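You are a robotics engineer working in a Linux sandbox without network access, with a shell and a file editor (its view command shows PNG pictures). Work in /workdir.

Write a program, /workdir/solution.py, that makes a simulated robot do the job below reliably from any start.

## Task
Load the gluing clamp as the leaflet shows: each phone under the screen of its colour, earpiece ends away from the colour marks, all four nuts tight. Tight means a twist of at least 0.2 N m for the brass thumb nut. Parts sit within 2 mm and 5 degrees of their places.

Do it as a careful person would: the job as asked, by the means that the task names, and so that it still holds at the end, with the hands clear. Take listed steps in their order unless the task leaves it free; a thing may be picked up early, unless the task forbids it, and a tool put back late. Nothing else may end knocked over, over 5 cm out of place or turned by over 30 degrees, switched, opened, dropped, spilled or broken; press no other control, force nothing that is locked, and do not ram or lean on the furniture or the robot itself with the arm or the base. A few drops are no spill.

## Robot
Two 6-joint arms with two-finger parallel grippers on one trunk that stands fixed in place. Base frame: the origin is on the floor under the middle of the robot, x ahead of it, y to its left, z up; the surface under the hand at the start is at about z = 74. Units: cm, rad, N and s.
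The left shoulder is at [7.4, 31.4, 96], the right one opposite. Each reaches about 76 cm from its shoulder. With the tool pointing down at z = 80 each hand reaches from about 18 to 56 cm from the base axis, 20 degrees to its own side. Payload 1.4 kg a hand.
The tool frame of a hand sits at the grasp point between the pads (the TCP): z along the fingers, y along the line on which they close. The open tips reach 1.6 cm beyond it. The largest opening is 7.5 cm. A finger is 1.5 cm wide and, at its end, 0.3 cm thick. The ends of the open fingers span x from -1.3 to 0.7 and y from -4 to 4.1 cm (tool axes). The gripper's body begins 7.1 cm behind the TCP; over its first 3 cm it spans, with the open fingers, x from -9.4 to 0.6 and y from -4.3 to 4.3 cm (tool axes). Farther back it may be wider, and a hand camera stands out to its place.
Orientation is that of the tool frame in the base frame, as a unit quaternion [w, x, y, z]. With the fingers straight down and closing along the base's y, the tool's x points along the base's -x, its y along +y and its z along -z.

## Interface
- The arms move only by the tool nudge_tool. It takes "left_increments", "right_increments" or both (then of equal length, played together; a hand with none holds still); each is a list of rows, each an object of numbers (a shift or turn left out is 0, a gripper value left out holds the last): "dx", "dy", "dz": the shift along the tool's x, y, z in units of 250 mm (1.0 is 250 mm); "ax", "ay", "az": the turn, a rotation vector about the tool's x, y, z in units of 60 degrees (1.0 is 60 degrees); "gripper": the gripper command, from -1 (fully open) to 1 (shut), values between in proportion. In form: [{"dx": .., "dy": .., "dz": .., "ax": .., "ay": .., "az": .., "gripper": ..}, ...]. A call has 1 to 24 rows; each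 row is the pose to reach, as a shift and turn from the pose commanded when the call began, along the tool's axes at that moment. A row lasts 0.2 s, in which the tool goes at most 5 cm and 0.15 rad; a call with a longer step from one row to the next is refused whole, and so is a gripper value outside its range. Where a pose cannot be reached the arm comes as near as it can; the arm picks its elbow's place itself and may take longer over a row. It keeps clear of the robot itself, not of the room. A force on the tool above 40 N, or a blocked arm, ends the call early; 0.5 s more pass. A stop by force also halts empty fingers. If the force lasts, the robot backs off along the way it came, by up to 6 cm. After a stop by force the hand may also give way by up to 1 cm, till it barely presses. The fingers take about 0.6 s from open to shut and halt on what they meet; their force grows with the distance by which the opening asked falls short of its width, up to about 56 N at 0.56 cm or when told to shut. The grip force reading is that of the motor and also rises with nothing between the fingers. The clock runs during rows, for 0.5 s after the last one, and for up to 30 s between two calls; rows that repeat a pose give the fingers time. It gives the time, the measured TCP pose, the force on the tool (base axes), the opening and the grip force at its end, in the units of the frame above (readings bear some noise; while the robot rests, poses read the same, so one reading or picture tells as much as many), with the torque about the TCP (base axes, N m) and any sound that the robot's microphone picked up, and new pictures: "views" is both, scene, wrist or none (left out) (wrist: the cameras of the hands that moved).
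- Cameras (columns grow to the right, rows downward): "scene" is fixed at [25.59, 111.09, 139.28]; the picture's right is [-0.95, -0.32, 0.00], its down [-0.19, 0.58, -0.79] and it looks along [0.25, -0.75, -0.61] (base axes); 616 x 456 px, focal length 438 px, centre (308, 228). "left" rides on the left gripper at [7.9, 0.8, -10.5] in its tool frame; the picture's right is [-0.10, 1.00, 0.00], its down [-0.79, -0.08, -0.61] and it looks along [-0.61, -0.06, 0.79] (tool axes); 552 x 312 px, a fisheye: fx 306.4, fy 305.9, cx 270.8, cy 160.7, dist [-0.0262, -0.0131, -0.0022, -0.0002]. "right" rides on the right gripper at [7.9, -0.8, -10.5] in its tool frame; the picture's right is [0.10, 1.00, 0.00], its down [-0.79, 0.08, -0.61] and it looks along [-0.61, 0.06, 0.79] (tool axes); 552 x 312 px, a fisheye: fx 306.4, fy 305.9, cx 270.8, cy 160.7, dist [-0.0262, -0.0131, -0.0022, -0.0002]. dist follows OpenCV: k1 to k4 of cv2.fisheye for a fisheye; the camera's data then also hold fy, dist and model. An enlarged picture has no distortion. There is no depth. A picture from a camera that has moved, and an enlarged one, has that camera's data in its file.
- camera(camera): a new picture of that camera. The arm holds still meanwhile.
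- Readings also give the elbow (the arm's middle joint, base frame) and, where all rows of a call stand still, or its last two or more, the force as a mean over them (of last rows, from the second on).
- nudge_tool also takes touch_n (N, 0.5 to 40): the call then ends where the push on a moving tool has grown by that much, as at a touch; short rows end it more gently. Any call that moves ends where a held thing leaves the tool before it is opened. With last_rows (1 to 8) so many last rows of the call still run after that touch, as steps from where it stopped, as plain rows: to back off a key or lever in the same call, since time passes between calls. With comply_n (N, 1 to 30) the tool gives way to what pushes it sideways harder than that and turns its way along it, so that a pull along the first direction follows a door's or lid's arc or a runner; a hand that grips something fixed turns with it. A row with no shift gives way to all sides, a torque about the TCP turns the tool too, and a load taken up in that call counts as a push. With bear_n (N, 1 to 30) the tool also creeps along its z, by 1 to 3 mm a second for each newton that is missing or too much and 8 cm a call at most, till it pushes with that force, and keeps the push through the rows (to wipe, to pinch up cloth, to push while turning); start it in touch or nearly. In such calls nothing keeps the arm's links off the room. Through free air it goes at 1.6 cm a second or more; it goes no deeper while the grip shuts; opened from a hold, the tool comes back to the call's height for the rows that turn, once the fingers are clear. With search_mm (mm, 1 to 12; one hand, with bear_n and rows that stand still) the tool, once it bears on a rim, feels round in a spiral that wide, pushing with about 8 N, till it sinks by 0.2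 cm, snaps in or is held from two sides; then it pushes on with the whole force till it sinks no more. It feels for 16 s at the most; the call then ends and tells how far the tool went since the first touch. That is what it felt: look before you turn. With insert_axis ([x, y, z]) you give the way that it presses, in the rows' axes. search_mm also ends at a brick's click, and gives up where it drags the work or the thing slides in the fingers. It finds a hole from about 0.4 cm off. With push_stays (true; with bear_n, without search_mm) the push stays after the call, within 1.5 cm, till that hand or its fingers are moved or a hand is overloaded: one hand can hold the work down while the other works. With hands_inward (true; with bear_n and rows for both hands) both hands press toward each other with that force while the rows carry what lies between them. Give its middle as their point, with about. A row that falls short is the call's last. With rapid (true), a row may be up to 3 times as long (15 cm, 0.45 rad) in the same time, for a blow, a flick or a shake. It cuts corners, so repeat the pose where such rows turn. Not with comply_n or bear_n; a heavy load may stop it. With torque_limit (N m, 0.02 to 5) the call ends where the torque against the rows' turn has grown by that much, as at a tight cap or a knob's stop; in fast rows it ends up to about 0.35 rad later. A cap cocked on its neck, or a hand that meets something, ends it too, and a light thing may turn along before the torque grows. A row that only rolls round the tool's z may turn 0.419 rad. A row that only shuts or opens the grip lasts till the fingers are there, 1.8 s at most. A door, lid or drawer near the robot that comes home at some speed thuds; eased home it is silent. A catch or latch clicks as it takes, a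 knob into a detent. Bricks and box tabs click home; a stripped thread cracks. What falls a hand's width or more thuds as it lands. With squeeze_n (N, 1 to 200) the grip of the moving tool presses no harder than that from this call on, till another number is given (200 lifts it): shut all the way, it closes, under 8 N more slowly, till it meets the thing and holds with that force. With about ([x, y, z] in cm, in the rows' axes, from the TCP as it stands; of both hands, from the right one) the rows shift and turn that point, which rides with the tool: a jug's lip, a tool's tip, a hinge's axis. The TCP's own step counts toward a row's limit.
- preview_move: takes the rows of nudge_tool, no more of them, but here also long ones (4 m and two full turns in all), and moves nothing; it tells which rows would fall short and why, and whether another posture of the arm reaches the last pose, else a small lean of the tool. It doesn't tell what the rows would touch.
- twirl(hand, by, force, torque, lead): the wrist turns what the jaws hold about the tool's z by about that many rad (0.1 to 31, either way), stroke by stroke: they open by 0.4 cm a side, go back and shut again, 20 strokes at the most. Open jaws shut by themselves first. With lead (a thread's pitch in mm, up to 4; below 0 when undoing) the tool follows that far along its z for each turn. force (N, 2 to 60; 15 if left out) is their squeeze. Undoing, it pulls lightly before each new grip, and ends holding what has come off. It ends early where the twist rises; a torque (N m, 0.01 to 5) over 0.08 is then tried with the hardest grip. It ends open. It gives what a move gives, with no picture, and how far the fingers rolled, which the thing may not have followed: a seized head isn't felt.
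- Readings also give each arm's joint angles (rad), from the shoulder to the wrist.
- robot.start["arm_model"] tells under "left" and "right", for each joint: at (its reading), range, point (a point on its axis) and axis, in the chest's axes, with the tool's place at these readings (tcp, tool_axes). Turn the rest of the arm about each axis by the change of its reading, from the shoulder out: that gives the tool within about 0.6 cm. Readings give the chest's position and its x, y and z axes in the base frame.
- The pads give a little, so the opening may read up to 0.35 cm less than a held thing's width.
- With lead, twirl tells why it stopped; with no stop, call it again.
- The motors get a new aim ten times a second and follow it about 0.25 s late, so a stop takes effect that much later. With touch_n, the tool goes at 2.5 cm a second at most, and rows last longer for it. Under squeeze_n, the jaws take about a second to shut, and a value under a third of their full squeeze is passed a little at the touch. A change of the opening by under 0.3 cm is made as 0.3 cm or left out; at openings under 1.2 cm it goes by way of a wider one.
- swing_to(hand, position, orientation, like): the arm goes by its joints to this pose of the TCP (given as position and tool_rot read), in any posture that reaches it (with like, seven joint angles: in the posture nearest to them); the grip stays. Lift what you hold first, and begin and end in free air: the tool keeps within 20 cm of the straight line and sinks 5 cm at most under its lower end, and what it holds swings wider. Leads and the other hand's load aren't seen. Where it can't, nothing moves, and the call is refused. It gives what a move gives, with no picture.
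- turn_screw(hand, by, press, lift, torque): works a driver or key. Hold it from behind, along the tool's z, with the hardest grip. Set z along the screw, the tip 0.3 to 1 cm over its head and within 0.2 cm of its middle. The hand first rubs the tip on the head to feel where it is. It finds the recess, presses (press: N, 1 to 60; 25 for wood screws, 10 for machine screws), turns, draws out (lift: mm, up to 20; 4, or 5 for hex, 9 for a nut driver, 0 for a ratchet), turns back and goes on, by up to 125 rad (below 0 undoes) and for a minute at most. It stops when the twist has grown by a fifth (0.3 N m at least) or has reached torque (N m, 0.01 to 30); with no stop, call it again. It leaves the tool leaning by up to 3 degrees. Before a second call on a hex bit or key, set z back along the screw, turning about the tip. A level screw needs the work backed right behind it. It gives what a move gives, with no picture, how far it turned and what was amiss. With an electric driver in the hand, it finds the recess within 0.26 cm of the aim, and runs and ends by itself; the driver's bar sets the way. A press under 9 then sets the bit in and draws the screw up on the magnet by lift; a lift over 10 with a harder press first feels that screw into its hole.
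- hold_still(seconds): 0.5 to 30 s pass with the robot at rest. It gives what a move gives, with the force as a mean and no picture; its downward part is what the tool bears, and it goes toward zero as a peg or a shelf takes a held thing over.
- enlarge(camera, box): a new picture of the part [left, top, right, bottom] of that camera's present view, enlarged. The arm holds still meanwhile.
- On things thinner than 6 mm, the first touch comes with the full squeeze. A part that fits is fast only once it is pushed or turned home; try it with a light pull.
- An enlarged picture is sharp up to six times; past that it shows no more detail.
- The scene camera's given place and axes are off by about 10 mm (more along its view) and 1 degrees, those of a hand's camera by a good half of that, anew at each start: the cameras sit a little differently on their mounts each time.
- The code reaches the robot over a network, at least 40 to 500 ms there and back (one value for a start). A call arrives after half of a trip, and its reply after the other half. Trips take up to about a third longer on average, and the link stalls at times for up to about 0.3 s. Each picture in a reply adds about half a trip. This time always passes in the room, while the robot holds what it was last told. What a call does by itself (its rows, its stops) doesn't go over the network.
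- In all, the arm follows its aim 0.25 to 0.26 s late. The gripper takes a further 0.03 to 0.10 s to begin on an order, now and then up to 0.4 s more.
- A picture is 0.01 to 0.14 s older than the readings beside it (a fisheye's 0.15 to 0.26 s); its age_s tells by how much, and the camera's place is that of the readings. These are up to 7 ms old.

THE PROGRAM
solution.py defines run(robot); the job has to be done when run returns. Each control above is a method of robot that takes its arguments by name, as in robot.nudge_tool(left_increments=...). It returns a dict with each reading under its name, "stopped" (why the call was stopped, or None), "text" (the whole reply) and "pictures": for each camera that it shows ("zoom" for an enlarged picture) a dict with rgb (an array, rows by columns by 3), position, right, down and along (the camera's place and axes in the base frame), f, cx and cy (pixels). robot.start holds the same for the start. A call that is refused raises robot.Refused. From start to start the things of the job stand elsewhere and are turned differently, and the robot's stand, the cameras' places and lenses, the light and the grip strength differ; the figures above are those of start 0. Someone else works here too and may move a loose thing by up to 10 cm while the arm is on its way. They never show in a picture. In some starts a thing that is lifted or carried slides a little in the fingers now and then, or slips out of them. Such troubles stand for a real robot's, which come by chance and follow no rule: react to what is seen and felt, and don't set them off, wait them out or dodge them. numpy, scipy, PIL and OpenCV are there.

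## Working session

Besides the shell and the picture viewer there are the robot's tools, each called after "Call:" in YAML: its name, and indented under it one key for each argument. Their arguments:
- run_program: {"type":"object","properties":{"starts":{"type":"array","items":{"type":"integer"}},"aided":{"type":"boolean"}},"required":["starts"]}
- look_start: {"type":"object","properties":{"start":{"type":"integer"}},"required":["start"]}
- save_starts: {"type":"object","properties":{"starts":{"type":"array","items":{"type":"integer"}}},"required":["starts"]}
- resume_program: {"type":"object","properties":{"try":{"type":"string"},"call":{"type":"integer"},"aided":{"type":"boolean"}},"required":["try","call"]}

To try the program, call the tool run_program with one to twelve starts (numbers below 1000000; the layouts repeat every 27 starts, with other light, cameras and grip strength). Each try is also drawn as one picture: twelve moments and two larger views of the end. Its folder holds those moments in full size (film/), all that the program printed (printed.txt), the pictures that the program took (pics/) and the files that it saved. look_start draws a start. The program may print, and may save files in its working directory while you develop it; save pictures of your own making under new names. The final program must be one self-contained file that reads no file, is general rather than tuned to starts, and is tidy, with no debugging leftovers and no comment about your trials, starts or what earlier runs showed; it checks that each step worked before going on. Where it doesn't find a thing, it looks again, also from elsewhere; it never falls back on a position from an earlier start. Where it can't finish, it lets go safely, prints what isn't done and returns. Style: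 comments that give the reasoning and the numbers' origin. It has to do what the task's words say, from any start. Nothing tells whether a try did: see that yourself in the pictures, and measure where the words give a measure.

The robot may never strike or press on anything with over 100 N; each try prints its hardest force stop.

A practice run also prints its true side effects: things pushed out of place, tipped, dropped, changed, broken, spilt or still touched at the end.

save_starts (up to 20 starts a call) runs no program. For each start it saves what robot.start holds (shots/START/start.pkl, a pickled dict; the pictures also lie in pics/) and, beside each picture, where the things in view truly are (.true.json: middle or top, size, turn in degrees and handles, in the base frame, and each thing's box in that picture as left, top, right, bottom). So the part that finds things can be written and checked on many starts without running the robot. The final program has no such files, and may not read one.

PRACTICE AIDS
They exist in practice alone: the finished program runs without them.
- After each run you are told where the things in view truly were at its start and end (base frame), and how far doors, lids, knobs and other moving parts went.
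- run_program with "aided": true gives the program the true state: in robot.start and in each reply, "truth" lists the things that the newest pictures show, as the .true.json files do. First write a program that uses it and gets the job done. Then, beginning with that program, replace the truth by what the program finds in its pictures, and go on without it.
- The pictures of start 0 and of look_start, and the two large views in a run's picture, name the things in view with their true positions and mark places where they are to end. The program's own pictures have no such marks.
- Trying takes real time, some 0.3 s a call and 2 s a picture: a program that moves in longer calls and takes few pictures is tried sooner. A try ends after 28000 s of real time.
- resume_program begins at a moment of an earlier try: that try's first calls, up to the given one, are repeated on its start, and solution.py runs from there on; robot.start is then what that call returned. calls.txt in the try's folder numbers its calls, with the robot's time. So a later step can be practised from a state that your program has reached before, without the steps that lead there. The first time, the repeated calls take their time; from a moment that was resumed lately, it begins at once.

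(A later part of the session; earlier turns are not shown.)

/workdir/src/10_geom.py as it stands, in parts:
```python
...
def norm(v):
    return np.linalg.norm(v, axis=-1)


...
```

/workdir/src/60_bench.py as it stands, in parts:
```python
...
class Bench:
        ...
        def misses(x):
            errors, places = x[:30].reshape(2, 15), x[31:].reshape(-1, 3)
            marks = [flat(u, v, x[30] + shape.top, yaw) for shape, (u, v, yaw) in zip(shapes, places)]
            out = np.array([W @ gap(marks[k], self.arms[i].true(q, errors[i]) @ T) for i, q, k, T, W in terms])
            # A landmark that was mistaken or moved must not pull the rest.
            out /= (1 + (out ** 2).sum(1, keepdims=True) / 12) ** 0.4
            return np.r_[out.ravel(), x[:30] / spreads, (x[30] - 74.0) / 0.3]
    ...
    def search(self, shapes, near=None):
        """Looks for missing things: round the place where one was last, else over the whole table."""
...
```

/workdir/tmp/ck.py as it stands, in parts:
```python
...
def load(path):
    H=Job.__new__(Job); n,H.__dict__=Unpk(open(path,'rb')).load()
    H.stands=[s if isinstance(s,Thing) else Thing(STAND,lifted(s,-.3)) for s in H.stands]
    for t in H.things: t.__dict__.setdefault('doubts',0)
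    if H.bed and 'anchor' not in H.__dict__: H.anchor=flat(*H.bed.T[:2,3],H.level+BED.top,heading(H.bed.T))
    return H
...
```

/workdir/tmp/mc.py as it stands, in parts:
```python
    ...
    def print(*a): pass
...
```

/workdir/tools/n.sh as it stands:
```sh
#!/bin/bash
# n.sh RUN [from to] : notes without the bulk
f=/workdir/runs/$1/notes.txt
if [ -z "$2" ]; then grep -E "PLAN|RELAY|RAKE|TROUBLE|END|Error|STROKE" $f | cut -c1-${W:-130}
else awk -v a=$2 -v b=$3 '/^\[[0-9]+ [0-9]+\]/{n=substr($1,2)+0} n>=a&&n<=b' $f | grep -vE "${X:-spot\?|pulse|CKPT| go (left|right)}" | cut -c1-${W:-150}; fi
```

View /workdir/tmp/a.png

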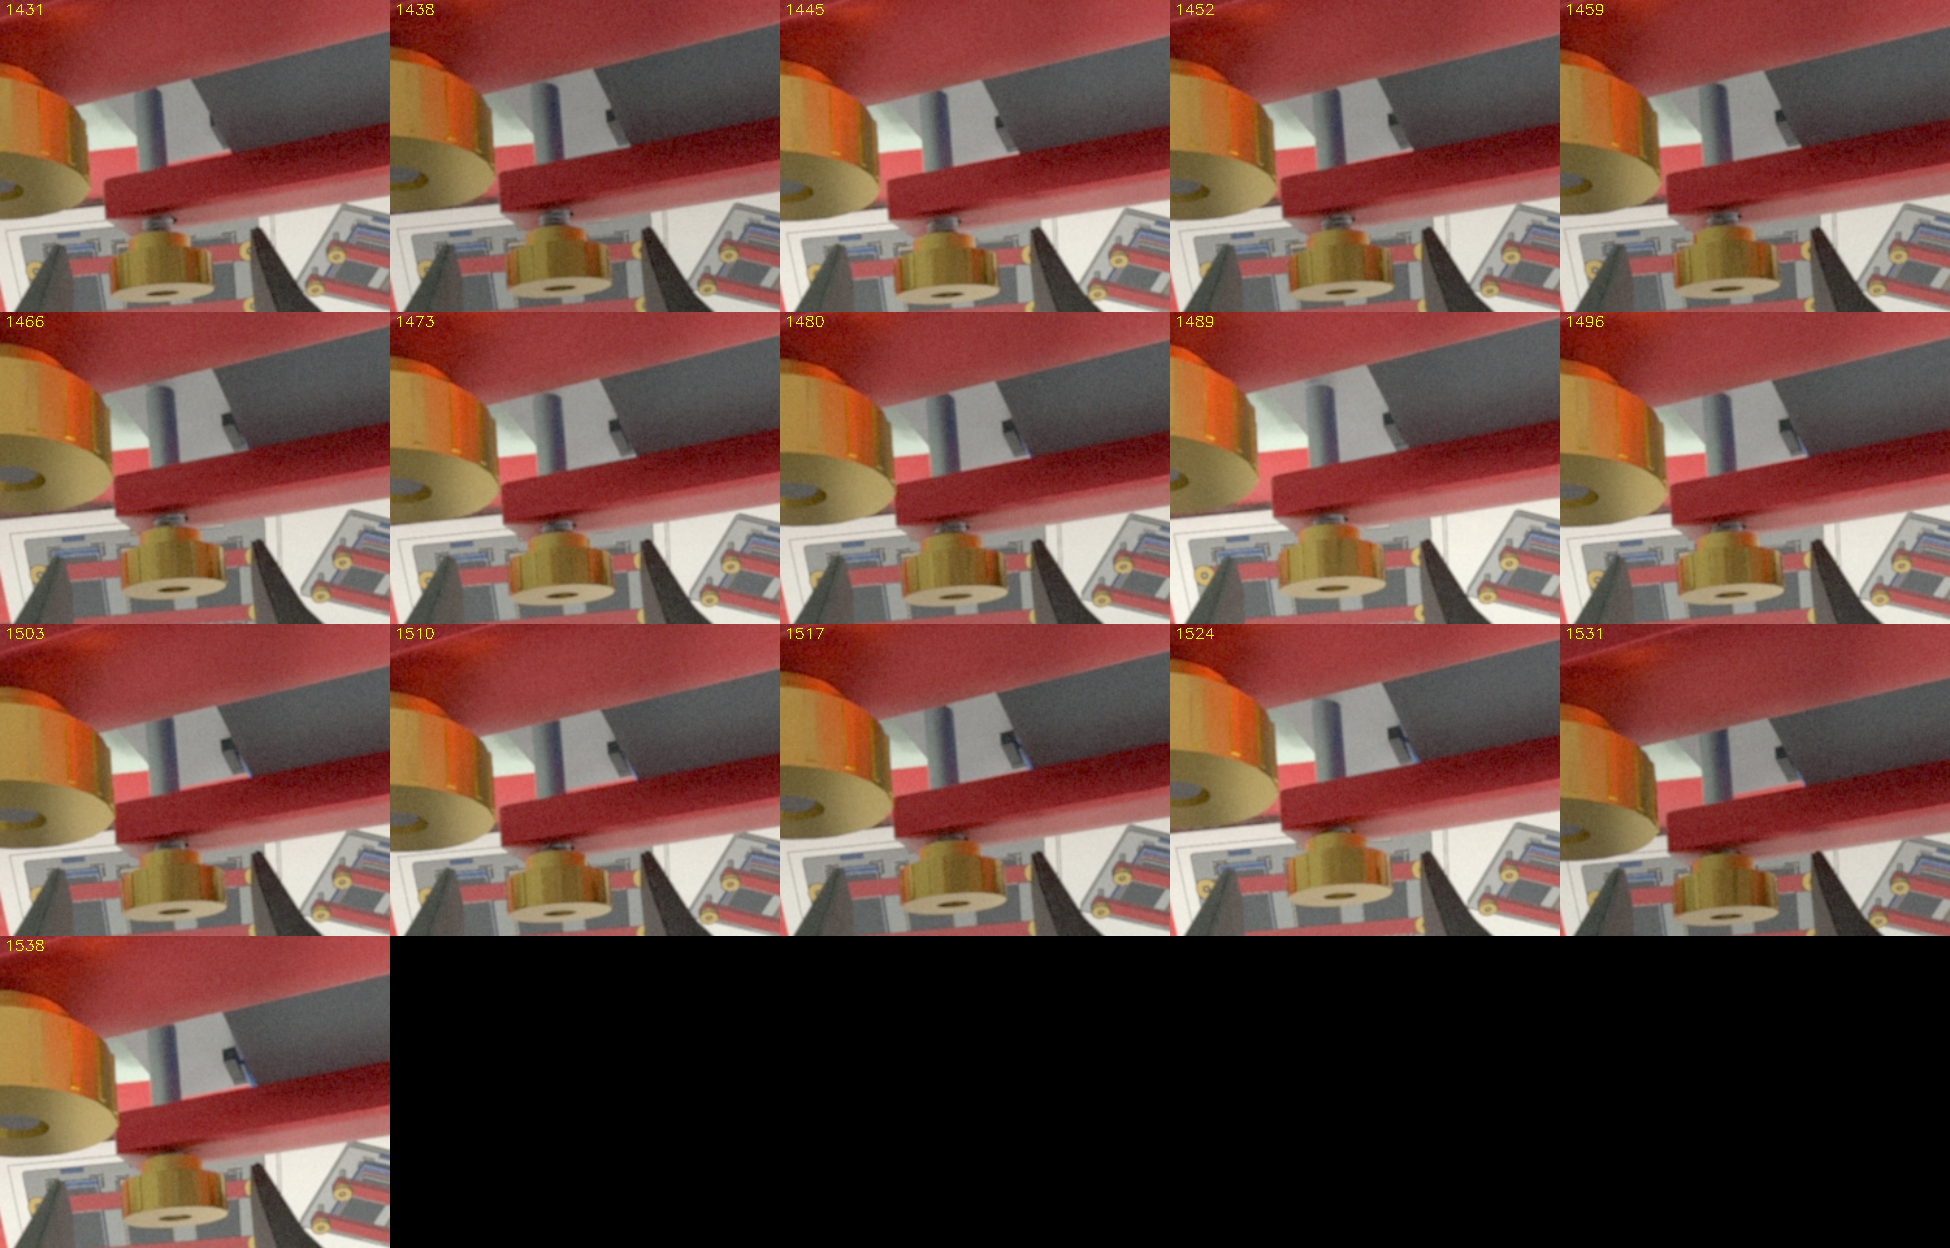

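```bash
cd /workdir && W=170 X="spot\?|CKPT| go (left|right)" tools/n.sh 030_start25 556 660 | cut -c1-150
```

```text
[556 867] pulse [ 0.00  0.00  0.00  0.00 -0.30  0.00] [ 0.10 -0.19  0.02  0.04 -0.40  0.08]
[557 868] pulse [0.00 0.00 0.00 0.00 0.42 0.00] [-0.01 -0.01  0.00  0.01  0.39  0.01]
[558 870] lower 2.22 4.85 [-0.75 -0.31 -2.13 -0.02  0.04 -0.00] [-2.2, -1.1, 3.3]
[559 870]   spot pad 1.00 0.93 0.97 219 [ 0.00 -0.10  0.01  0.00  0.00 -0.00]
[559 870] before grip 151.00 [-0.00  0.13  0.07 -0.00 -0.00 -0.00]
[561 873] gripped 4.99 6.60 [ 0.09  0.06  0.24  0.00 -0.00 -0.00]
[563 874]   held 0.84 0.92 155 [-0.01 -0.08  0.19 -0.00 -0.00 -0.00] [0.01 0.01 0.01]
[563 874] carry at 79.62 79.62
[566 885]   held 0.80 0.92 147 [-0.04  0.00  0.01 -0.00 -0.00  0.00] [0.01 0.01 0.01]
[566 885]   bed 0.87 122 [ 0.02  0.03 -0.14  0.00 -0.00  0.00] [0.02 0.01 0.04] [-0.12  0.12  0.03 -0.00 -0.00  0.00]
[566 885] miss [-0.24 -0.11  2.26  0.14  0.30 -0.21]
[567 889] hop [-0.05  0.12  0.23  0.37 -0.22  0.10] [-0.27  0.14 -0.30] [ 0.08 -0.32 -1.00  0.24  0.14  0.01] [0.39 1.57 0.81 0.89 0.67 0.81]
[568 890] pulse [ 0.00  0.00  0.00 -0.55  0.00 -0.00] [ 0.09 -0.16  0.07 -0.89  0.11  0.09]
[569 891] pulse [ 0.00  0.00  0.00  0.27  0.22 -0.00] [ 0.07  0.01 -0.16  0.34  0.31  0.00]
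[570 891]   held 0.65 0.92 119 [-0.00 -0.00  0.00  0.00 -0.00 -0.00] [0.01 0.01 0.01]
[570 891]   bed 0.84 124 [-0.01 -0.16  0.22  0.00 -0.00 -0.00] [0.02 0.01 0.02] [-0.12 -0.03  0.25 -0.00 -0.01  0.00]
[570 891] miss [ 0.30 -0.08  0.77 -0.52 -0.97  0.28]
[571 893] pulse [ 0.00  0.00  0.00  0.13 -0.35 -0.00] [ 0.01 -0.05  0.13  0.05 -0.13  0.03]
[572 894] pulse [ 0.00  0.00  0.00 -0.00 -0.20 -0.00] [ 0.04  0.02 -0.10  0.01 -0.11  0.03]
[573 894]   held 0.72 0.91 133 [ 0.02  0.01  0.01 -0.01 -0.00 -0.00] [0.01 0.01 0.01]
[573 894]   bed 0.83 123 [-0.06 -0.03 -0.03  0.00  0.00  0.00] [0.02 0.01 0.02] [-0.18 -0.07  0.23 -0.00 -0.00  0.00]
[573 894] miss [ 0.29 -0.13  0.80 -1.06 -0.91  0.17]
[574 897] pulse [ 0.00  0.00  0.00  0.13 -0.18 -0.00] [ 0.06 -0.01 -0.04  0.09 -0.13 -0.01]
[575 898] pulse [ 0.00  0.00  0.00  0.00  0.14 -0.00] [ 0.03  0.02  0.13 -0.00  0.43 -0.03]
[576 899] pulse [ 0.00  0.00  0.00 -0.00 -0.18 -0.00] [-0.01 -0.04  0.07 -0.02 -0.13  0.02]
[577 900] pulse [ 0.00  0.00  0.00 -0.11 -0.00 -0.00] [-0.00 -0.01  0.01 -0.20 -0.01 -0.01]
[578 901] pulse [ 0.00  0.00  0.00  0.10 -0.00 -0.00] [ 0.01  0.02  0.12 -0.02  0.04  0.00]
[579 901]   held 0.65 0.92 121 [-0.03 -0.01 -0.01  0.00  0.00 -0.00] [0.01 0.01 0.01]
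[579 901]   bed 0.83 124 [-0.02 -0.06  0.00 -0.00 -0.00 -0.00] [0.02 0.01 0.02] [-0.19 -0.13  0.23 -0.00 -0.00 -0.00]
[579 901] miss [ 0.20 -0.05  0.66 -0.58 -0.68  0.20]
[580 904] lower 0.66 3.18 [-0.23  0.08 -0.79  0.01  0.01 -0.00] [-2.9, 2.6, 1.1]
[581 904]   held 0.84 0.92 154 [ 0.00 -0.00  0.01  0.00 -0.00  0.00] [0.01 0.01 0.01]
[581 904]   bed 0.77 116 [-0.07  0.00 -0.13  0.00 -0.00  0.00] [0.02 0.01 0.02] [-0.26 -0.12  0.10  0.00 -0.00 -0.00]
[581 904] miss [ 0.04  0.04  0.04 -0.24 -0.14  0.15]
[584 906]   spot pad 0.91 0.91 0.94 197 [ 0.47 -0.12  0.14 -0.01 -0.00  0.00]
[584 906]   bed 0.88 127 [ 0.08  0.04  0.09 -0.00  0.00  0.00] [0.02 0.01 0.02] [-0.18 -0.08  0.19 -0.00 -0.00 -0.00]
[584 906]   free 0.91 0.88 [ 0.38 -0.17  0.02 -0.20 -0.27  0.16]
[584 906] CHECK pad [ 0.41 -0.17  0.00 -0.01 -0.06  0.19]
[585 909] direct cost 1.20
[585 909] PLAN pad [56.82  2.23 77.35] to [ 0.00 -8.40  1.72] hold [-0.54  0.00  0.85] 29.00 roll 0.22
[587 910]   spot pad 1.00 1.00 0.91 93 [-0.00 -0.11  0.14  0.01  0.00 -0.00]
[588 910]   spot pad 0.93 0.99 0.96 152 [-0.01  0.02  0.01 -0.00 -0.00  0.00]
[588 910]   bed 0.91 168 [ 0.05 -0.12  0.08 -0.00 -0.01  0.00] [0.02 0.01 0.03] [-0.13 -0.20  0.27 -0.00 -0.01  0.00]
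[588 910]   free 0.93 0.89 [ 0.32 -0.15  0.07 -0.08  0.12  0.13]
[588 910] CHECK pad [ 0.38 -0.14  0.01 -0.02 -0.08  0.02]
[589 914] hop [-0.05 -0.19  0.52 -0.29  0.12  0.20] [-0.03  0.10 -0.07] [ 0.11 -0.08 -0.98  0.34  0.08 -0.10] [0.38 1.56 0.72 0.84 0.68 0.84]
[590 914]   spot pad 0.94 0.97 0.95 175 [ 0.10  0.26 -0.28 -0.00  0.00  0.00]
[591 915] pulse [ 0.00  0.00  0.00 -0.27  0.56 -0.00] [ 0.18 -0.06  0.86 -0.39  0.41  0.06]
[592 918] hop [ 0.11 -0.00  0.21 -0.03  0.15  0.10] [-0.11 -0.02 -0.11] [ 0.05 -0.08 -1.09  0.35  0.01 -0.15] [0.39 1.56 0.69 0.83 0.70 0.85]
[593 920] lower 1.50 4.04 [-0.51  0.26 -1.78  0.02  0.03 -0.00] [-4.2, 4.0, 1.7]
[594 920]   spot pad 0.75 0.92 0.97 162 [-0.09  0.02 -0.04  0.01  0.00 -0.00]
[594 920] before grip 151.00 [-0.06 -0.05 -0.05 -0.01 -0.00  0.00]
[596 923] lower 0.36 3.08 [-0.11  0.03 -0.54  0.00  0.01 -0.00] [-5.4, 4.0, 1.7]
[597 925] gripped 5.79 6.80 [-0.03 -0.13 -0.24 -0.00 -0.00 -0.00]
[597 925] TROUBLE the fingers missed the pad
[599 929] direct cost 3.58
[599 929] PLAN pad [56.82  2.41 77.18] to [ 0.00 -8.40  1.72] hold [-5.04  0.00  0.85] 29.00 roll 0.55
[601 934]   spot pad 0.97 0.90 1.00 134 [ 0.03 -0.57  0.23 -0.03 -0.00 -0.00]
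[602 934]   spot pad 0.99 0.91 1.00 145 [-0.04  0.06  0.00 -0.01 -0.00  0.00]
[602 934]   bed 0.82 245 [-0.10  0.02 -0.12 -0.00  0.01 -0.00] [0.02 0.01 0.01] [-0.23 -0.19  0.15 -0.01 -0.00 -0.00]
[602 934]   free 0.99 0.66 [ 0.43 -0.40  0.10 -1.59 -0.14  0.29]
[602 934] CHECK pad [ 0.43 -0.40  0.10 -1.59 -0.14  0.29]
[603 937] hop [-0.17 -0.41 -0.68 -0.88  0.37 -0.02] [ 0.84 -0.23  0.89] [ 0.14  0.09 -0.66  0.79 -0.18 -0.14] [0.37 1.61 0.79 0.72 0.75 0.85]
[604 941] hop [ 0.07 -1.40 -0.79  0.31 -0.69 -0.15] [ 0.42 -0.59  1.66] [ 0.10  0.49 -0.27  0.63  0.17 -0.06] [0.38 1.71 0.89 0.76 0.66 0.83]
[605 944] hop [ 0.53 -1.62 -0.19 -0.20  0.03  0.22] [ 0.24 -0.78  1.63] [-0.17  0.80 -0.17  0.73  0.16 -0.17] [0.45 1.81 0.91 0.73 0.66 0.86]
[606 945] pulse [ 0.00  0.00  0.00  0.00  1.57 -0.00] [ 0.11 -0.27 -0.08  0.14  0.14  0.02]
[607 946] pulse [ 0.00  0.00  0.00  0.00  1.77 -0.00] [-0.02 -0.00  0.00 -0.04  0.26  0.01]
[608 948] pulse [ 0.00  0.00  0.00  0.00  1.45 -0.00] [-0.01  0.02 -0.03  0.13  0.82  0.06]
[609 948]   spot pad 0.98 0.89 0.97 157 [ 0.13  0.19  0.01 -0.00  0.00  0.00]
[610 951] hop [-0.30  1.48  0.72  0.74  0.28  0.05] [-0.77  0.94 -1.80] [-0.02  0.40 -0.53  0.36  0.02 -0.19] [0.41 1.71 0.82 0.83 0.70 0.86]
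[611 954] hop [ 0.07  0.95  0.85 -0.52  0.07 -0.33] [-0.47  0.29 -1.25] [-0.05  0.00 -0.93  0.62 -0.02 -0.03] [0.42 1.61 0.72 0.76 0.71 0.82]
[612 958] hop [-0.18  0.44  0.07  0.35 -0.25 -0.00] [-0.21  0.25 -0.49] [ 0.04 -0.22 -0.97  0.45  0.11 -0.03] [0.40 1.55 0.71 0.81 0.68 0.82]
[613 959] pulse [ 0.00  0.00  0.00 -0.33 -0.00  0.00] [ 0.07 -0.16 -0.02 -0.16  0.14  0.11]
[614 960] lower 1.36 3.84 [-0.39  0.19 -1.35  0.01  0.02 -0.00] [-1.8, 1.6, 1.2]
[615 960]   spot pad 0.85 0.84 0.95 144 [ 0.01  0.13 -0.10  0.01  0.00 -0.01]
[615 960] before grip 151.00 [-0.04 -0.16  0.21 -0.01 -0.00  0.01]
[617 963] gripped 4.97 7.30 [-0.01 -0.24  0.35 -0.01 -0.00  0.01]
[619 965]   held 0.79 0.84 115 [-0.03  0.02  0.20 -0.01 -0.00  0.01] [0.04 0.01 0.02]
[619 965] carry at 80.30 80.30
[621 967]   held 0.81 0.84 118 [ 0.01  0.00 -0.00  0.00  0.00  0.00] [0.04 0.01 0.02]
[621 967]   bed 0.77 183 [-0.01 -0.02 -0.02  0.00  0.00 -0.00] [0.02 0.01 0.02] [-0.24 -0.20  0.13 -0.00 -0.00 -0.00]
[621 967] miss [ 0.12 -0.00  2.39 -0.09  0.12  0.04]
[622 971] hop [ 0.04  0.19 -0.62  0.42  0.23  0.12] [ 0.12 -0.06  0.12] [ 0.02 -0.31 -0.66  0.03 -0.01 -0.08] [0.40 1.53 0.79 0.81 0.70 0.84]
[623 972] pulse [ 0.00  0.00  0.00  0.28 -0.00 -0.00] [ 0.10 -0.14 -0.01  0.16  0.10 -0.02]
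[624 973] pulse [ 0.00  0.00  0.00  0.11  0.00 -0.00] [ 0.07 -0.00 -0.01  0.20  0.00 -0.01]
[625 974] pulse [ 0.00  0.00  0.00 -0.11  0.31 -0.00] [ 0.02  0.02 -0.11 -0.06  0.39  0.01]
[626 974]   held 0.77 0.83 111 [ 0.01  0.00 -0.01  0.00 -0.00  0.00] [0.04 0.01 0.02]
[626 974]   bed 0.78 162 [ 0.08  0.09  0.14 -0.00 -0.00  0.00] [0.03 0.01 0.03] [-0.16 -0.12  0.27 -0.01 -0.00 -0.00]
[626 974] miss [ 0.30 -0.36  1.22  0.14 -1.08  0.06]
[627 976] pulse [ 0.00  0.00  0.00  0.11  0.34 -0.25] [-0.08  0.00  0.03  0.09  0.23 -0.21]
[628 977] pulse [ 0.00  0.00  0.00  0.00 -0.13 -0.00] [ 0.04 -0.02 -0.01 -0.02 -0.20  0.04]
[629 978] pulse [ 0.00  0.00  0.00  0.00  0.17 -0.00] [-0.06 -0.02  0.01  0.05  0.20 -0.05]
[630 979] pulse [ 0.00  0.00  0.00  0.00 -0.19  0.00] [ 0.05 -0.01 -0.01 -0.03 -0.20  0.04]
[631 980] pulse [ 0.00  0.00  0.00  0.00  0.15 -0.00] [ 0.07  0.01 -0.01  0.02  0.10 -0.04]
[632 982] pulse [ 0.00  0.00  0.00 -0.00  0.25 -0.00] [-0.05  0.00 -0.06  0.06  0.28  0.00]
[633 983] pulse [ 0.00  0.00  0.00  0.00 -0.18 -0.00] [-0.06  0.00  0.00 -0.02 -0.12 -0.01]
[634 984] pulse [ 0.00  0.00  0.00  0.00 -0.22  0.00] [-0.04  0.00  0.04 -0.07 -0.28  0.01]
[635 984]   held 0.78 0.83 113 [-0.00 -0.00  0.00  0.00  0.00  0.00] [0.04 0.01 0.02]
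[635 984]   bed 0.75 156 [ 0.06  0.13  0.02  0.00 -0.00  0.00] [0.03 0.01 0.04] [-0.10  0.01  0.29 -0.00 -0.01  0.00]
[635 984] miss [ 0.26 -0.36  1.24  0.23 -0.96 -0.18]
[636 985] pulse [ 0.00  0.00  0.00 -0.00  0.41 -0.00] [ 0.02  0.00  0.02  0.03  0.39 -0.04]
[637 985]   held 0.80 0.84 116 [ 0.01  0.00  0.00 -0.00 -0.00 -0.00] [0.04 0.01 0.02]
[637 985]   bed 0.77 166 [-0.03 -0.01 -0.01  0.00 -0.00 -0.00] [0.02 0.01 0.04] [-0.13  0.00  0.27 -0.00 -0.01  0.00]
[637 985] miss [ 0.34 -0.23  1.27  0.52 -1.13 -0.10]
[638 988] lower 1.27 3.70 [-0.32  0.18 -1.13  0.01  0.02  0.00] [-4.3, 3.4, 2.3]
[639 988]   held 0.82 0.82 119 [-0.03  0.00 -0.03 -0.00  0.01  0.00] [0.04 0.01 0.02]
[639 988]   bed 0.77 171 [-0.08  0.02 -0.16  0.00  0.00 -0.00] [0.02 0.01 0.02] [-0.20  0.02  0.11 -0.00 -0.00 -0.00]
[639 988] miss [ 0.05 -0.04  0.20  0.98  0.22  0.09]
[641 989]   held 0.81 0.82 118 [-0.00  0.00 -0.00 -0.00  0.00  0.00] [0.04 0.01 0.02]
[641 989]   bed 0.78 173 [-0.02 -0.04 -0.03 -0.00  0.00 -0.00] [0.02 0.01 0.02] [-0.23 -0.02  0.08 -0.00 -0.00 -0.00]
[641 989] miss [ 0.05 -0.05  0.20  0.94  0.22  0.12]
[644 991]   spot pad 0.79 0.83 0.94 134 [ 0.21 -0.04  0.27 -0.03 -0.01  0.00]
[644 991]   bed 0.80 186 [ 0.08 -0.04  0.20 -0.00 -0.00 -0.00] [0.02 0.01 0.02] [-0.15 -0.06  0.29 -0.00 -0.00 -0.00]
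[644 991]   free 0.79 0.68 [ 0.14 -0.01  0.04 -1.73 -0.14  0.21]
[644 991] CHECK pad [ 0.14 -0.01  0.04 -1.73 -0.14  0.21]
[647 997]   bed 0.87 442 [ 0.05  0.06 -0.23 -0.00  0.00  0.00] [0.01 0.01 0.02] [-0.10  0.01  0.05 -0.01 -0.00 -0.00]
[647 997] INSPECT pad 0.97 1.00 0.82 83 [-0.04  0.01 -0.00 -0.00 -0.00 -0.11]
[647 997] INSPECT pad 0.81 1.00 1.00 96 [-0.02 -0.02 -0.00  0.00  0.01  0.07]
[647 997] INSPECT pad 0.80 1.00 0.83 80 [-0.05 -0.03 -0.00 -0.00  0.02  0.60]
[647 997] direct cost 3.86
[647 997] RELAY right platen [57.67 -9.93 74.78] to [ 42.05 -10.47  75.83] -28.91 hold [-1.65  0.00  0.97] 16.00
[650 1008]   spot platen 0.89 0.95 1.00 129 [ 0.25  0.45 -0.24  0.01  0.04  0.02]
[651 1011] hop [-0.10  0.03  0.58 -0.02  0.23 -0.38] [-0.31  0.08 -0.30] [-0.05 -0.19 -0.75  0.17 -0.14  0.08] [0.46 1.53 0.75 0.73 0.74 0.78]
[652 1011]   spot platen 0.98 1.00 0.98 194 [-0.06  0.03 -0.01 -0.00 -0.00 -0.00]
[653 1012] pulse [ 0.00  0.00  0.00 -0.00 -0.42  0.00] [ 0.13  0.21 -0.61  0.30 -0.42  0.05]
[654 1014] pulse [ 0.00  0.00  0.00 -0.00  0.42  0.00] [-0.01  0.20 -0.84  0.20  0.19  0.05]
[655 1015] pulse [0.00 0.00 0.00 0.32 0.00 0.00] [ 0.08  0.14 -0.77  0.38 -0.03  0.05]
[656 1016] pulse [0.00 0.00 0.00 0.49 0.48 0.00] [ 0.00 -0.23  0.40  0.32  0.35 -0.04]
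[657 1018] lower 2.16 4.65 [-0.77 -0.31 -2.11 -0.01  0.04  0.00] [-3.8, -0.3, 4.5]
[658 1018]   spot platen 0.93 0.91 0.97 188 [ 0.06 -0.21 -0.02  0.00  0.00 -0.00]
[658 1018] before grip 164.00 [-0.17  0.11  0.03  0.01  0.01 -0.00]
[660 1020] gripped 5.48 16.90 [-0.13  0.11  0.15  0.01  0.01 -0.00]
```

```bash
cd /workdir && cat > tmp/st1.py <<'E'
import glob,re,pickle,numpy as np
from collections import defaultdict
np.set_printoptions(precision=2,suppress=True,linewidth=200)
leans=defaultdict(list); shifts=defaultdict(list)
for d in sorted(glob.glob('runs/02[89]_*')+glob.glob('runs/030_*')):
    N=open(d+'/notes.txt').read().split('\n'); L=pickle.load(open(d+'/log.pkl','rb'))
    lastmiss=None; free=None; kind=None; misses=[]
    for l in N:
        m=re.match(r'\[(\d+) \d+\]\s+(.*)',l)
        if not m: continue
        n,t=int(m[1]),m[2]
        vec=lambda t:np.array(re.search(r'\[([^\]]*)\]',t)[1].split(),float)
        if t.startswith('PLAN'): kind=re.match(r'PLAN (?:\w+ )?(phone|screen|pad|platen|bar|nut)',t)[1]; misses=[]
        if t.startswith('miss'): lastmiss=(n,vec(t)); misses.append(lastmiss)
        if t.startswith('free'): free=vec(t)
        if t.startswith('CHECK') and lastmiss and n-lastmiss[0]<=3 and kind in('phone','screen','pad','platen'):
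            c=vec(t); k=lastmiss[0]
            P=[np.array(L[i][2]['left_position']) for i in (k-1,k+1,k+2)]
            landed=[v for _,v in misses if v[2]<0.3]
            shifts[kind].append((d[5:],n,P[1]-P[0],P[2]-P[1],c[:3]-lastmiss[1][:3],c,free,len(landed)))
for kind,S in shifts.items():
    rel=np.array([np.linalg.norm(s[2][:2]) for s in S]); rls=np.array([np.linalg.norm(s[3][:2]) for s in S])
    lean=np.array([np.hypot(*s[6][3:5]) for s in S]); err=np.array([np.linalg.norm(s[5][:2]) for s in S])
    print(kind,len(S),'relax',np.percentile(rel,[50,90,97,100]),'release',np.percentile(rls,[50,90,97,100]),'lean',np.percentile(lean,[50,90,95,97,100]),'err',np.percentile(err,[50,90,97,100]))
    for s in S:
        if np.linalg.norm(s[5][:2])>(0.12 if kind in('pad','platen') else .2) or np.linalg.norm(s[2][:2])>0.2 or kind in('pad','platen') and np.hypot(*s[6][3:5])>0.7: print('   ',s[0],s[1],'relax',s[2],'release',s[3],'moved',s[4],'check',s[5][:3],'lean',s[6][3:5],s[7])
E
timeout 550 python3 tmp/st1.py
```

```text
phone 104 relax [0.05 0.09 0.14 0.28] release [0.02 0.08 0.29 0.47] lean [0.13 0.2  0.21 0.23 0.26] err [0.05 0.09 0.1  0.13]
    029_start29 206 relax [ 0.26 -0.09  0.46] release [ 0.02 -0.05  0.  ] moved [ 0.02  0.02 -0.07] check [ 0.06 -0.01  0.  ] lean [ 0.03 -0.17] 1
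screen 105 relax [0.05 0.09 0.11 0.13] release [0.02 0.06 0.09 0.19] lean [0.17 0.35 0.42 0.84 1.25] err [0.05 0.1  0.23 0.56]
    028_start4 258 relax [0.03 0.01 0.11] release [0.01 0.01 0.02] moved [-0.02 -0.32 -0.04] check [ 0.03 -0.29  0.05] lean [-1.13 -0.28] 2
    029_start93 209 relax [ 0.01 -0.01  0.14] release [ 0.02 -0.01  0.02] moved [ 0.52  0.07 -0.03] check [0.55 0.08 0.05] lean [ 0.01 -0.92] 1
    030_start23 253 relax [0.02 0.   0.09] release [0.02 0.03 0.04] moved [-0.03 -0.28 -0.06] check [ 0.02 -0.24  0.07] lean [-1.25 -0.04] 2
    030_start23 439 relax [0.04 0.06 0.08] release [ 0.   -0.01  0.02] moved [ 0.27 -0.09 -0.02] check [ 0.28 -0.08  0.05] lean [-0.07 -0.89] 1
pad 105 relax [0.06 0.09 0.09 0.35] release [0.03 0.1  0.19 0.23] lean [0.19 0.38 0.43 0.49 1.74] err [0.06 0.1  0.14 0.44]
    028_start10 434 relax [0.06 0.04 0.12] release [0.02 0.02 0.01] moved [ 0.11  0.01 -0.04] check [ 0.14 -0.04  0.  ] lean [-0.08  0.03] 2
    028_start13 279 relax [ 0.03 -0.02  0.12] release [0.01 0.03 0.02] moved [-0.02  0.01 -0.04] check [0.01 0.02 0.02] lean [ 0.54 -0.59] 1
    028_start3 406 relax [ 0.03 -0.02  0.09] release [0.01 0.02 0.01] moved [-0.01 -0.01 -0.02] check [-0.03 -0.04  0.02] lean [ 0.84 -0.12] 1
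    028_start9 374 relax [0.02 0.   0.01] release [0.01 0.16 0.04] moved [-0.01 -0.1  -0.07] check [-0.02 -0.14  0.  ] lean [-0.12 -0.08] 1
    029_start29 410 relax [0.05 0.01 0.09] release [0.   0.   0.01] moved [ 0.03 -0.13 -0.  ] check [ 0.04 -0.13 -0.  ] lean [ 0.02 -0.21] 2
    029_start33 412 relax [ 0.09 -0.03  0.17] release [ 0.11 -0.08  0.14] moved [ 0.22 -0.09 -0.03] check [ 0.25 -0.11  0.  ] lean [ 0.04 -0.18] 1
    029_start33 441 relax [ 0.   -0.04  0.06] release [0.04 0.05 0.04] moved [-0.06 -0.08 -0.05] check [-0.06 -0.12  0.  ] lean [-0.08 -0.17] 1
    030_start25 584 relax [ 0.32 -0.13  0.53] release [ 0.07 -0.01  0.07] moved [ 0.37 -0.21 -0.04] check [ 0.41 -0.17  0.  ] lean [-0.2  -0.27] 1
    030_start25 644 relax [ 0.07 -0.01  0.18] release [ 0.   -0.02  0.03] moved [ 0.09  0.04 -0.16] check [ 0.14 -0.01  0.04] lean [-1.73 -0.14] 2
platen 105 relax [0.05 0.09 0.13 0.26] release [0.02 0.1  0.17 0.34] lean [0.15 0.35 0.55 0.72 2.32] err [0.04 0.08 0.1  0.23]
    028_start2 714 relax [0.18 0.04 0.27] release [ 0.08 -0.05  0.04] moved [ 0.18 -0.07  0.  ] check [ 0.17 -0.08 -0.01] lean [-0.21  0.07] 3
    029_start39 710 relax [ 0.05 -0.04  0.17] release [ 0.14 -0.09  0.08] moved [ 0.    0.01 -0.03] check [-0.06  0.05 -0.05] lean [-0.73  0.07] 1
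    030_start18 767 relax [ 0.24 -0.1   0.27] release [ 0.14 -0.02  0.16] moved [-0.24 -0.03  0.16] check [-0.22 -0.05  0.16] lean [ 0.03 -2.32] 1
    030_start25 863 relax [0.07 0.04 0.16] release [0.01 0.   0.02] moved [ 0.01 -0.18 -0.04] check [ 0.03 -0.22  0.07] lean [-1.74 -0.03] 2
    030_start25 969 relax [0.02 0.   0.15] release [ 0.01 -0.02  0.03] moved [ 0.02  0.03 -0.06] check [ 0.03 -0.05  0.04] lean [-1.64  0.02] 4
```

```bash
cd /workdir && cat src/30_vision.py
```

```text
# ---------------------------------------------------------------- seeing

def luminance(c):
    return c @ np.array([0.3, 0.5, 0.2], np.float32)


# How much of a tint a colour has; an edge of that tint has more of it inside than outside.
TINTS = {
    'dark': lambda c: -luminance(c),
    'light': luminance,
    'black': lambda c: 0.5 * c.min(-1) - 1.5 * c.max(-1),
    'blue': lambda c: c[..., 2] - c[..., 0],
    'gold': lambda c: c[..., 0] - c[..., 2],
    'red': lambda c: c[..., 0] - 1.5 * c[..., 1],
    'orange': lambda c: np.minimum(c[..., 0] - c[..., 1], 3 * (c[..., 1] - c[..., 2])),
    'steel': lambda c: 2 * (c[..., 2] - c[..., 1]) + 0.5 * np.minimum(c[..., 1] - c[..., 0], 0),
}


def mat_colour(pictures):
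    """The mat has the commonest of the bright, greenish colours; it serves as the white balance.

    A camera's cast mostly trades red for blue. The mat has about as much of each, the floor 40 % more red.
    """
    c = np.vstack([p.rgb[::3, ::3].reshape(-1, 3) for p in pictures]).astype(float) + 1
    r, g, b = np.log(c[c[:, 1] > 80].T)
    chroma, bins = np.c_[r - b, 2 * g - r - b], np.arange(-0.4, 0.5, 0.01)
    weights = ramp(r - b, 0.2, 0.05) * chroma[:, 1].clip(0, 0.25) ** 2
    counts = cv2.GaussianBlur(np.histogram2d(*chroma.T, bins, weights=weights)[0], (0, 0), 2)
    peak = bins[list(np.unravel_index(counts.argmax(), counts.shape))] + 0.005
    return np.median(c[c[:, 1] > 80][norm(chroma - peak) < 0.05], axis=0)


def colour_classes(rgb, mat):
    """Soft memberships, 0 to 1, by hue, saturation and brightness beside the mat's."""
    balanced = (rgb * (np.array([0.89, 1.0, 0.89]) / mat)).astype(np.float32)
    hue, sat, value = cv2.split(cv2.cvtColor(balanced, cv2.COLOR_RGB2HSV))

    def hues(low, high, soft=5):
        return ramp(np.abs(wrap(hue - (low + high) / 2, 360)), (high - low + soft) / 2, (high - low - soft) / 2)
    lit = ramp(value, 0.12, 0.22)
    # Blur thins a phone's rim, but leaves it a cast of over 0.11 where it is gold or blue.
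    cast = (balanced[..., 2] - balanced[..., 0]) / (balanced[..., 2] + balanced[..., 0] + 0.02)
    glare = np.maximum(ramp(value, 1.35, 1.5), ramp(rgb[..., :2].min(2), 238, 250))
    return {
        'warm': ramp(cast, -0.04, -0.1),
        'cool': ramp(cast, 0.05, 0.11),
        'black': ramp(value, 0.52, 0.34) * ramp(sat * value, 0.24, 0.14),
        'dim': ramp(value / cv2.blur(value, (21, 21)).clip(0.05), 0.9, 0.65),
        'mat': ramp(balanced[..., 1] / balanced[..., ::2].mean(2).clip(0.01), 1.04, 1.09) * ramp(sat, 0.45, 0.3) * lit,
        'red': hues(-25, 5) * ramp(sat, 0.2, 0.35) * lit,
        'orange': hues(6, 25) * ramp(sat, 0.4, 0.55) * lit,
        'gold': hues(21, 60) * ramp(sat, 0.22, 0.38) * lit,
        'blue': hues(195, 245) * ramp(sat, 0.35, 0.5) * lit,
        'brass': np.maximum(hues(30, 72) * ramp(sat, 0.25, 0.4) * lit, glare),
    }


class Sighting:
    """A fitted pose with its covariance, and the share and number of edge points that agree."""

    def __init__(self, T, spread, share=0.0, count=0):
        self.T, self.spread, self.share, self.count = T, spread, share, count
        self.colour = self.cover = self.merit = 0.0


class Picture:
    """A hand camera's picture. T is the camera's pose; `hand` lists (solid, pose) in the way."""

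    def __init__(self, data, T=np.eye(4), mat=None, hand=()):
        self.rgb, self.T, self.mat, self.hand = np.asarray(data['rgb']), T, mat, list(hand)
        self.f = np.array([data['f'], data.get('fy') or data['f']], float)
        self.centre = np.array([data['cx'], data['cy']], float)
        self.lens = np.r_[data['dist'][::-1], 1] if data.get('model') == 'fisheye' else None
        self.smooth = cv2.GaussianBlur(self.rgb.astype(np.float32), (0, 0), 0.7)

    def pixel(self, points):
        X = apply(inv(self.T), points)
        if self.lens is None:
            return X[..., :2] / np.maximum(X[..., 2:], 1e-3) * self.f + self.centre
        r = np.maximum(norm(X[..., :2]), 1e-9)
        angle = np.minimum(np.arctan2(r, X[..., 2]), 1.4)
        return X[..., :2] * (angle * np.polyval(self.lens, angle ** 2) / r)[..., None] * self.f + self.centre

    def ray(self, pixels):
        d = (pixels - self.centre) / self.f
        if self.lens is not None:
            angle = r = np.maximum(norm(d), 1e-9)
            for _ in range(10):
                angle = r / np.polyval(self.lens, angle ** 2)
            d = d * (np.tan(angle) / r)[..., None]
        return unit(np.c_[d, np.ones(len(d))]) @ self.T[:3, :3].T

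    def ground(self, pixel, z):
        eye, ray = self.T[:3, 3], self.ray(np.array([pixel], float))[0]
        return eye + ray * (z - eye[2]) / min(ray[2], -0.3)

    def colours(self, pixels):
        """Pixel i covers i to i + 1 in the cameras' data, hence the half."""
        at = (pixels - 0.5).astype(np.float32)
        return cv2.remap(self.smooth, at[..., 0], at[..., 1], cv2.INTER_CUBIC, borderMode=cv2.BORDER_REPLICATE)

    def shows(self, points, others=()):
        pixels = self.pixel(points)
        seen = (pixels > 3).all(1) & (pixels < np.array(self.rgb.shape[1::-1]) - 4).all(1)
        for bodies, margin in ((self.hand, 0.15), (others, 0.06)):
            for solid, T in bodies:
                back = inv(T)
                seen[seen] = ~solid.hides(apply(back, self.T[:3, 3]), apply(back, points[seen]), margin, 0.99)
        return seen

    def edges(self, shape, T, reach, others):
        """For each model edge point, the sight line to the best edge within `reach` rad across it."""
        eye = self.T[:3, 3]
        distance = norm(T[:3, 3] - eye)
        step = np.clip(min(6 * distance / self.f[0], 0.1 * shape.half[0]), 0.08, 0.3)
        blur = distance * max(3 / self.f[0], 1.5 * reach)
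        points, along, out, tint = shape.edge_points(apply(inv(T), eye), step, blur)
        seen = self.shows(apply(T, points), others)
        if seen.sum() < 8:
            return None
        points, along, out, tint = points[seen], along[seen], out[seen], tint[seen]
        X, d = apply(T, points), along @ T[:3, :3].T
        across = unit(np.cross(X - eye, d))
        across *= np.sign((across * (out @ T[:3, :3].T)).sum(1))[:, None]
        at = self.pixel(X)
        tangent = unit(self.pixel(X + 1e-3 * d) - at)
        normal = tangent[:, ::-1] * (-1, 1)
        gain = ((self.pixel(X + 1e-4 * norm(X - eye)[:, None] * across) - at) * normal).sum(1) / 1e-4
        normal *= np.sign(gain)[:, None]
        width = np.clip(reach * np.median(np.abs(gain)), 2, 45)
        offsets = np.arange(-int(width) - 3, int(width) + 4.0)
        profile = np.mean([self.colours((at + s * tangent)[:, None] + offsets[:, None] * normal[:, None])
                           for s in (-1.2, 0, 1.2)], axis=0)
        change = norm(profile[:, 2:] - profile[:, :-2])
        contrast = change.copy()
        for name in set(tint) - {'any'}:
            amount = TINTS[name](profile[tint == name])
            contrast[tint == name] = amount[:, :-2] - amount[:, 2:]
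        contrast, middle, offsets = contrast[:, 1:-1], change[:, 1:-1], offsets[2:-2]
        # An edge is a peak of colour change with the right sense, above the grain of 4 grey levels.
        peak = (middle >= change[:, :-2]) & (middle > change[:, 2:]) & (contrast > np.maximum(4, 0.2 * middle))
        merit = peak * np.sqrt(np.abs(contrast)) * np.exp(-0.5 * (offsets / width) ** 2)
        i, j = np.arange(len(at)), merit.argmax(1)
        a, b, c = change[i, j], change[i, j + 1], change[i, j + 2]
        offset = offsets[j] + np.clip(0.5 * (a - c) / np.minimum(a - 2 * b + c, -1e-6), -0.5, 0.5)
        weight = (merit[i, j] > 0) * np.clip(contrast[i, j] / 15, 0, 1)
        return points, along, self.ray(at + offset[:, None] * normal), np.abs(gain), weight

    def colour_score(self, shape, T, others):
        """Agreement of the patches with their colour classes, -1 to 1, and the share of them in view."""
        total, weights, cover = 0.0, 1e-9, []
        for colour, weight, points in shape.patches:
            points = apply(T, points)
            seen = self.shows(points, others)
            cover.append(seen.mean())
            if seen.any() and colour != 'dim':
                member = colour_classes(self.colours(self.pixel(points[seen])[None]), self.mat)[colour]
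                total += weight * seen.mean() * (2 * member.mean() - 1)
                weights += abs(weight) * seen.mean()
        return total / weights, np.mean(cover)

    def right_way_round(self, shape, T, others):
        """Above 0 where a screen's slot and button are at the ends where the pose has them, below 0 if swapped."""
        a, b = shape.half
        u, v = np.meshgrid(np.linspace(0.78 * a, 0.98 * a, 20), np.linspace(-0.6 * b, 0.6 * b, 45))
        slot = np.hypot(u - 0.886 * a, (np.abs(v) - 0.24 * b).clip(0))
        ring = np.hypot(u - 0.879 * a, v) - 0.15 * b
        score = 0.0
        for end in (-1, 1):
            points = apply(T, np.stack([end * u, v, 0 * u], -1))
            if self.shows(points.reshape(-1, 3), others).all():
                colours = self.colours(self.pixel(points))
                # The edges across the screen drop out with the median along them.
                ink = norm(colours - np.median(colours, axis=0)).astype(np.float32)
                fits = [cv2.matchTemplate(ink, np.exp(-(d[2:-2, 2:-2] / 0.12) ** 2).astype(np.float32),
                                          cv2.TM_CCOEFF_NORMED).max() for d in (slot, ring)]
                score += end * (fits[0] - fits[1])
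        return score

    def sight(self, shape, T, reach, trust, others=()):
        shape = WHEEL if shape is NUT and slope(T) > 1.2 else shape
        found = fit([self], shape, T, reach, trust, others)
        found.colour, found.cover = self.colour_score(shape, found.T, others)
        found.merit = (found.share + found.colour) / 2
        return found

    def polish(self, shape, seen, trust, others=()):
        """Parallel edges let a fit catch on the wrong ones, so a poor one is tried again from round about."""
        along = unit((seen.T - self.T)[:3, 3])
        for d in (0.4 * along, 0.25 * unit(np.cross(along, UP)), 0.2 * UP):
            for sense in (1, -1) if seen.share < 0.82 else ():
                other = self.sight(shape, shift(*sense * d) @ seen.T, 0.2, trust, others)
                seen = other if other.share > seen.share + 0.03 else seen
        return seen

    def candidates(self, shape, plane, radius, most, others=(), yaws=None):
        """Poses in a plane where the shape's colour patches match best, best first."""
        cell, size = 0.3, norm(shape.half) + 1.7
        k, n = int(size / cell) + 1, int((radius + size) / cell) + 1
        axis = np.arange(-n, n + 1) * cell
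        points = apply(plane, np.stack(np.meshgrid(axis, axis, 0), -1).reshape(-1, 3))
        seen = self.shows(points, others).reshape(len(axis), -1)
        classes = colour_classes(self.colours(self.pixel(points).reshape(len(axis), -1, 2)), self.mat)
        maps = {colour: ((2 * classes[colour] - 1) * seen).astype(np.float32) for colour, _, _ in shape.patches}
        if yaws is None:
            # Steps that move the far corner by about 0.6 cm.
            yaws = np.linspace(0, shape.period, int(shape.period * size / 0.7) + 1, endpoint=False)
        scores = np.zeros((len(yaws), 2 * (n - k) + 1, 2 * (n - k) + 1), np.float32)
        for score, yaw in zip(scores, yaws):
            kernels = {colour: np.zeros((2 * k + 1, 2 * k + 1), np.float32) for colour in maps}
            for colour, weight, spots in shape.patches:
                column, row = (np.round(apply(turn(z=yaw), spots)[:, :2] / cell).astype(int) + k).T
                np.add.at(kernels[colour], (row, column), weight / len(spots))
            for colour in maps:
                score += cv2.matchTemplate(maps[colour], kernels[colour], cv2.TM_CCORR)
        best, which = scores.max(0) / sum(abs(w) for _, w, _ in shape.patches), scores.argmax(0)
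        found = []
        while len(found) < most and best.max() > 0.3:
            row, column = map(int, np.unravel_index(best.argmax(), best.shape))
            found.append(plane @ flat(axis[column + k], axis[row + k], 0, yaws[which[row, column]]))
            cv2.circle(best, (column, row), int(min(2.5, 1.6 * shape.half.min()) / cell), -1, -1)
        return found


def fit(pictures, shape, T, reach, trust, others=()):
    """Moves the pose T till the shape's edges lie on those in the pictures.

    `reach` is how far off they may be at first, in cm. `trust` is the guess's spread: sideways and
    in height in cm, in slope and in heading in rad.
    """
    guess, prior = T, np.diag(np.repeat(trust, (2, 1, 2, 1)) ** -2.0)
    angle = reach / norm(T[:3, 3] - pictures[0].T[:3, 3])
    while True:
        found = [(p, p.edges(shape, T, angle, others)) for p in pictures]
        found = [(np.tile(p.T[:3, 3], (len(e[0]), 1)), *e) for p, e in found if e]
        if not found:
            return Sighting(guess, np.linalg.inv(prior))
        eye, points, along, rays, gain, weight = map(np.concatenate, zip(*found))
        for i in range(6):
            X = apply(T, points)
            normal = unit(np.cross(rays, along @ T[:3, :3].T)) * (gain / norm(X - eye))[:, None]
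            error = (normal * (X - eye)).sum(1)
            J = np.c_[normal, np.cross(X - T[:3, 3], normal)]
            # Points that disagree lose their say as the limit, in pixels, shrinks.
            limit = np.maximum(0.6 * 0.7 ** i * angle * gain, 0.6)
            w = weight / (1 + (error / limit) ** 2) ** 2 / (2 * limit) ** 2
            spread = np.linalg.inv(J.T @ (J * w[:, None]) + prior)
            T = moved(T, -spread @ (J.T @ (w * error) + prior @ gap(guess, T)))
        if angle < 0.005:
            good = (weight > 0) & (np.abs(error) < np.maximum(1.0, 0.025 * gain / norm(X - eye)))
            return Sighting(T, spread, good.mean(), good.sum())
        angle /= 2
```

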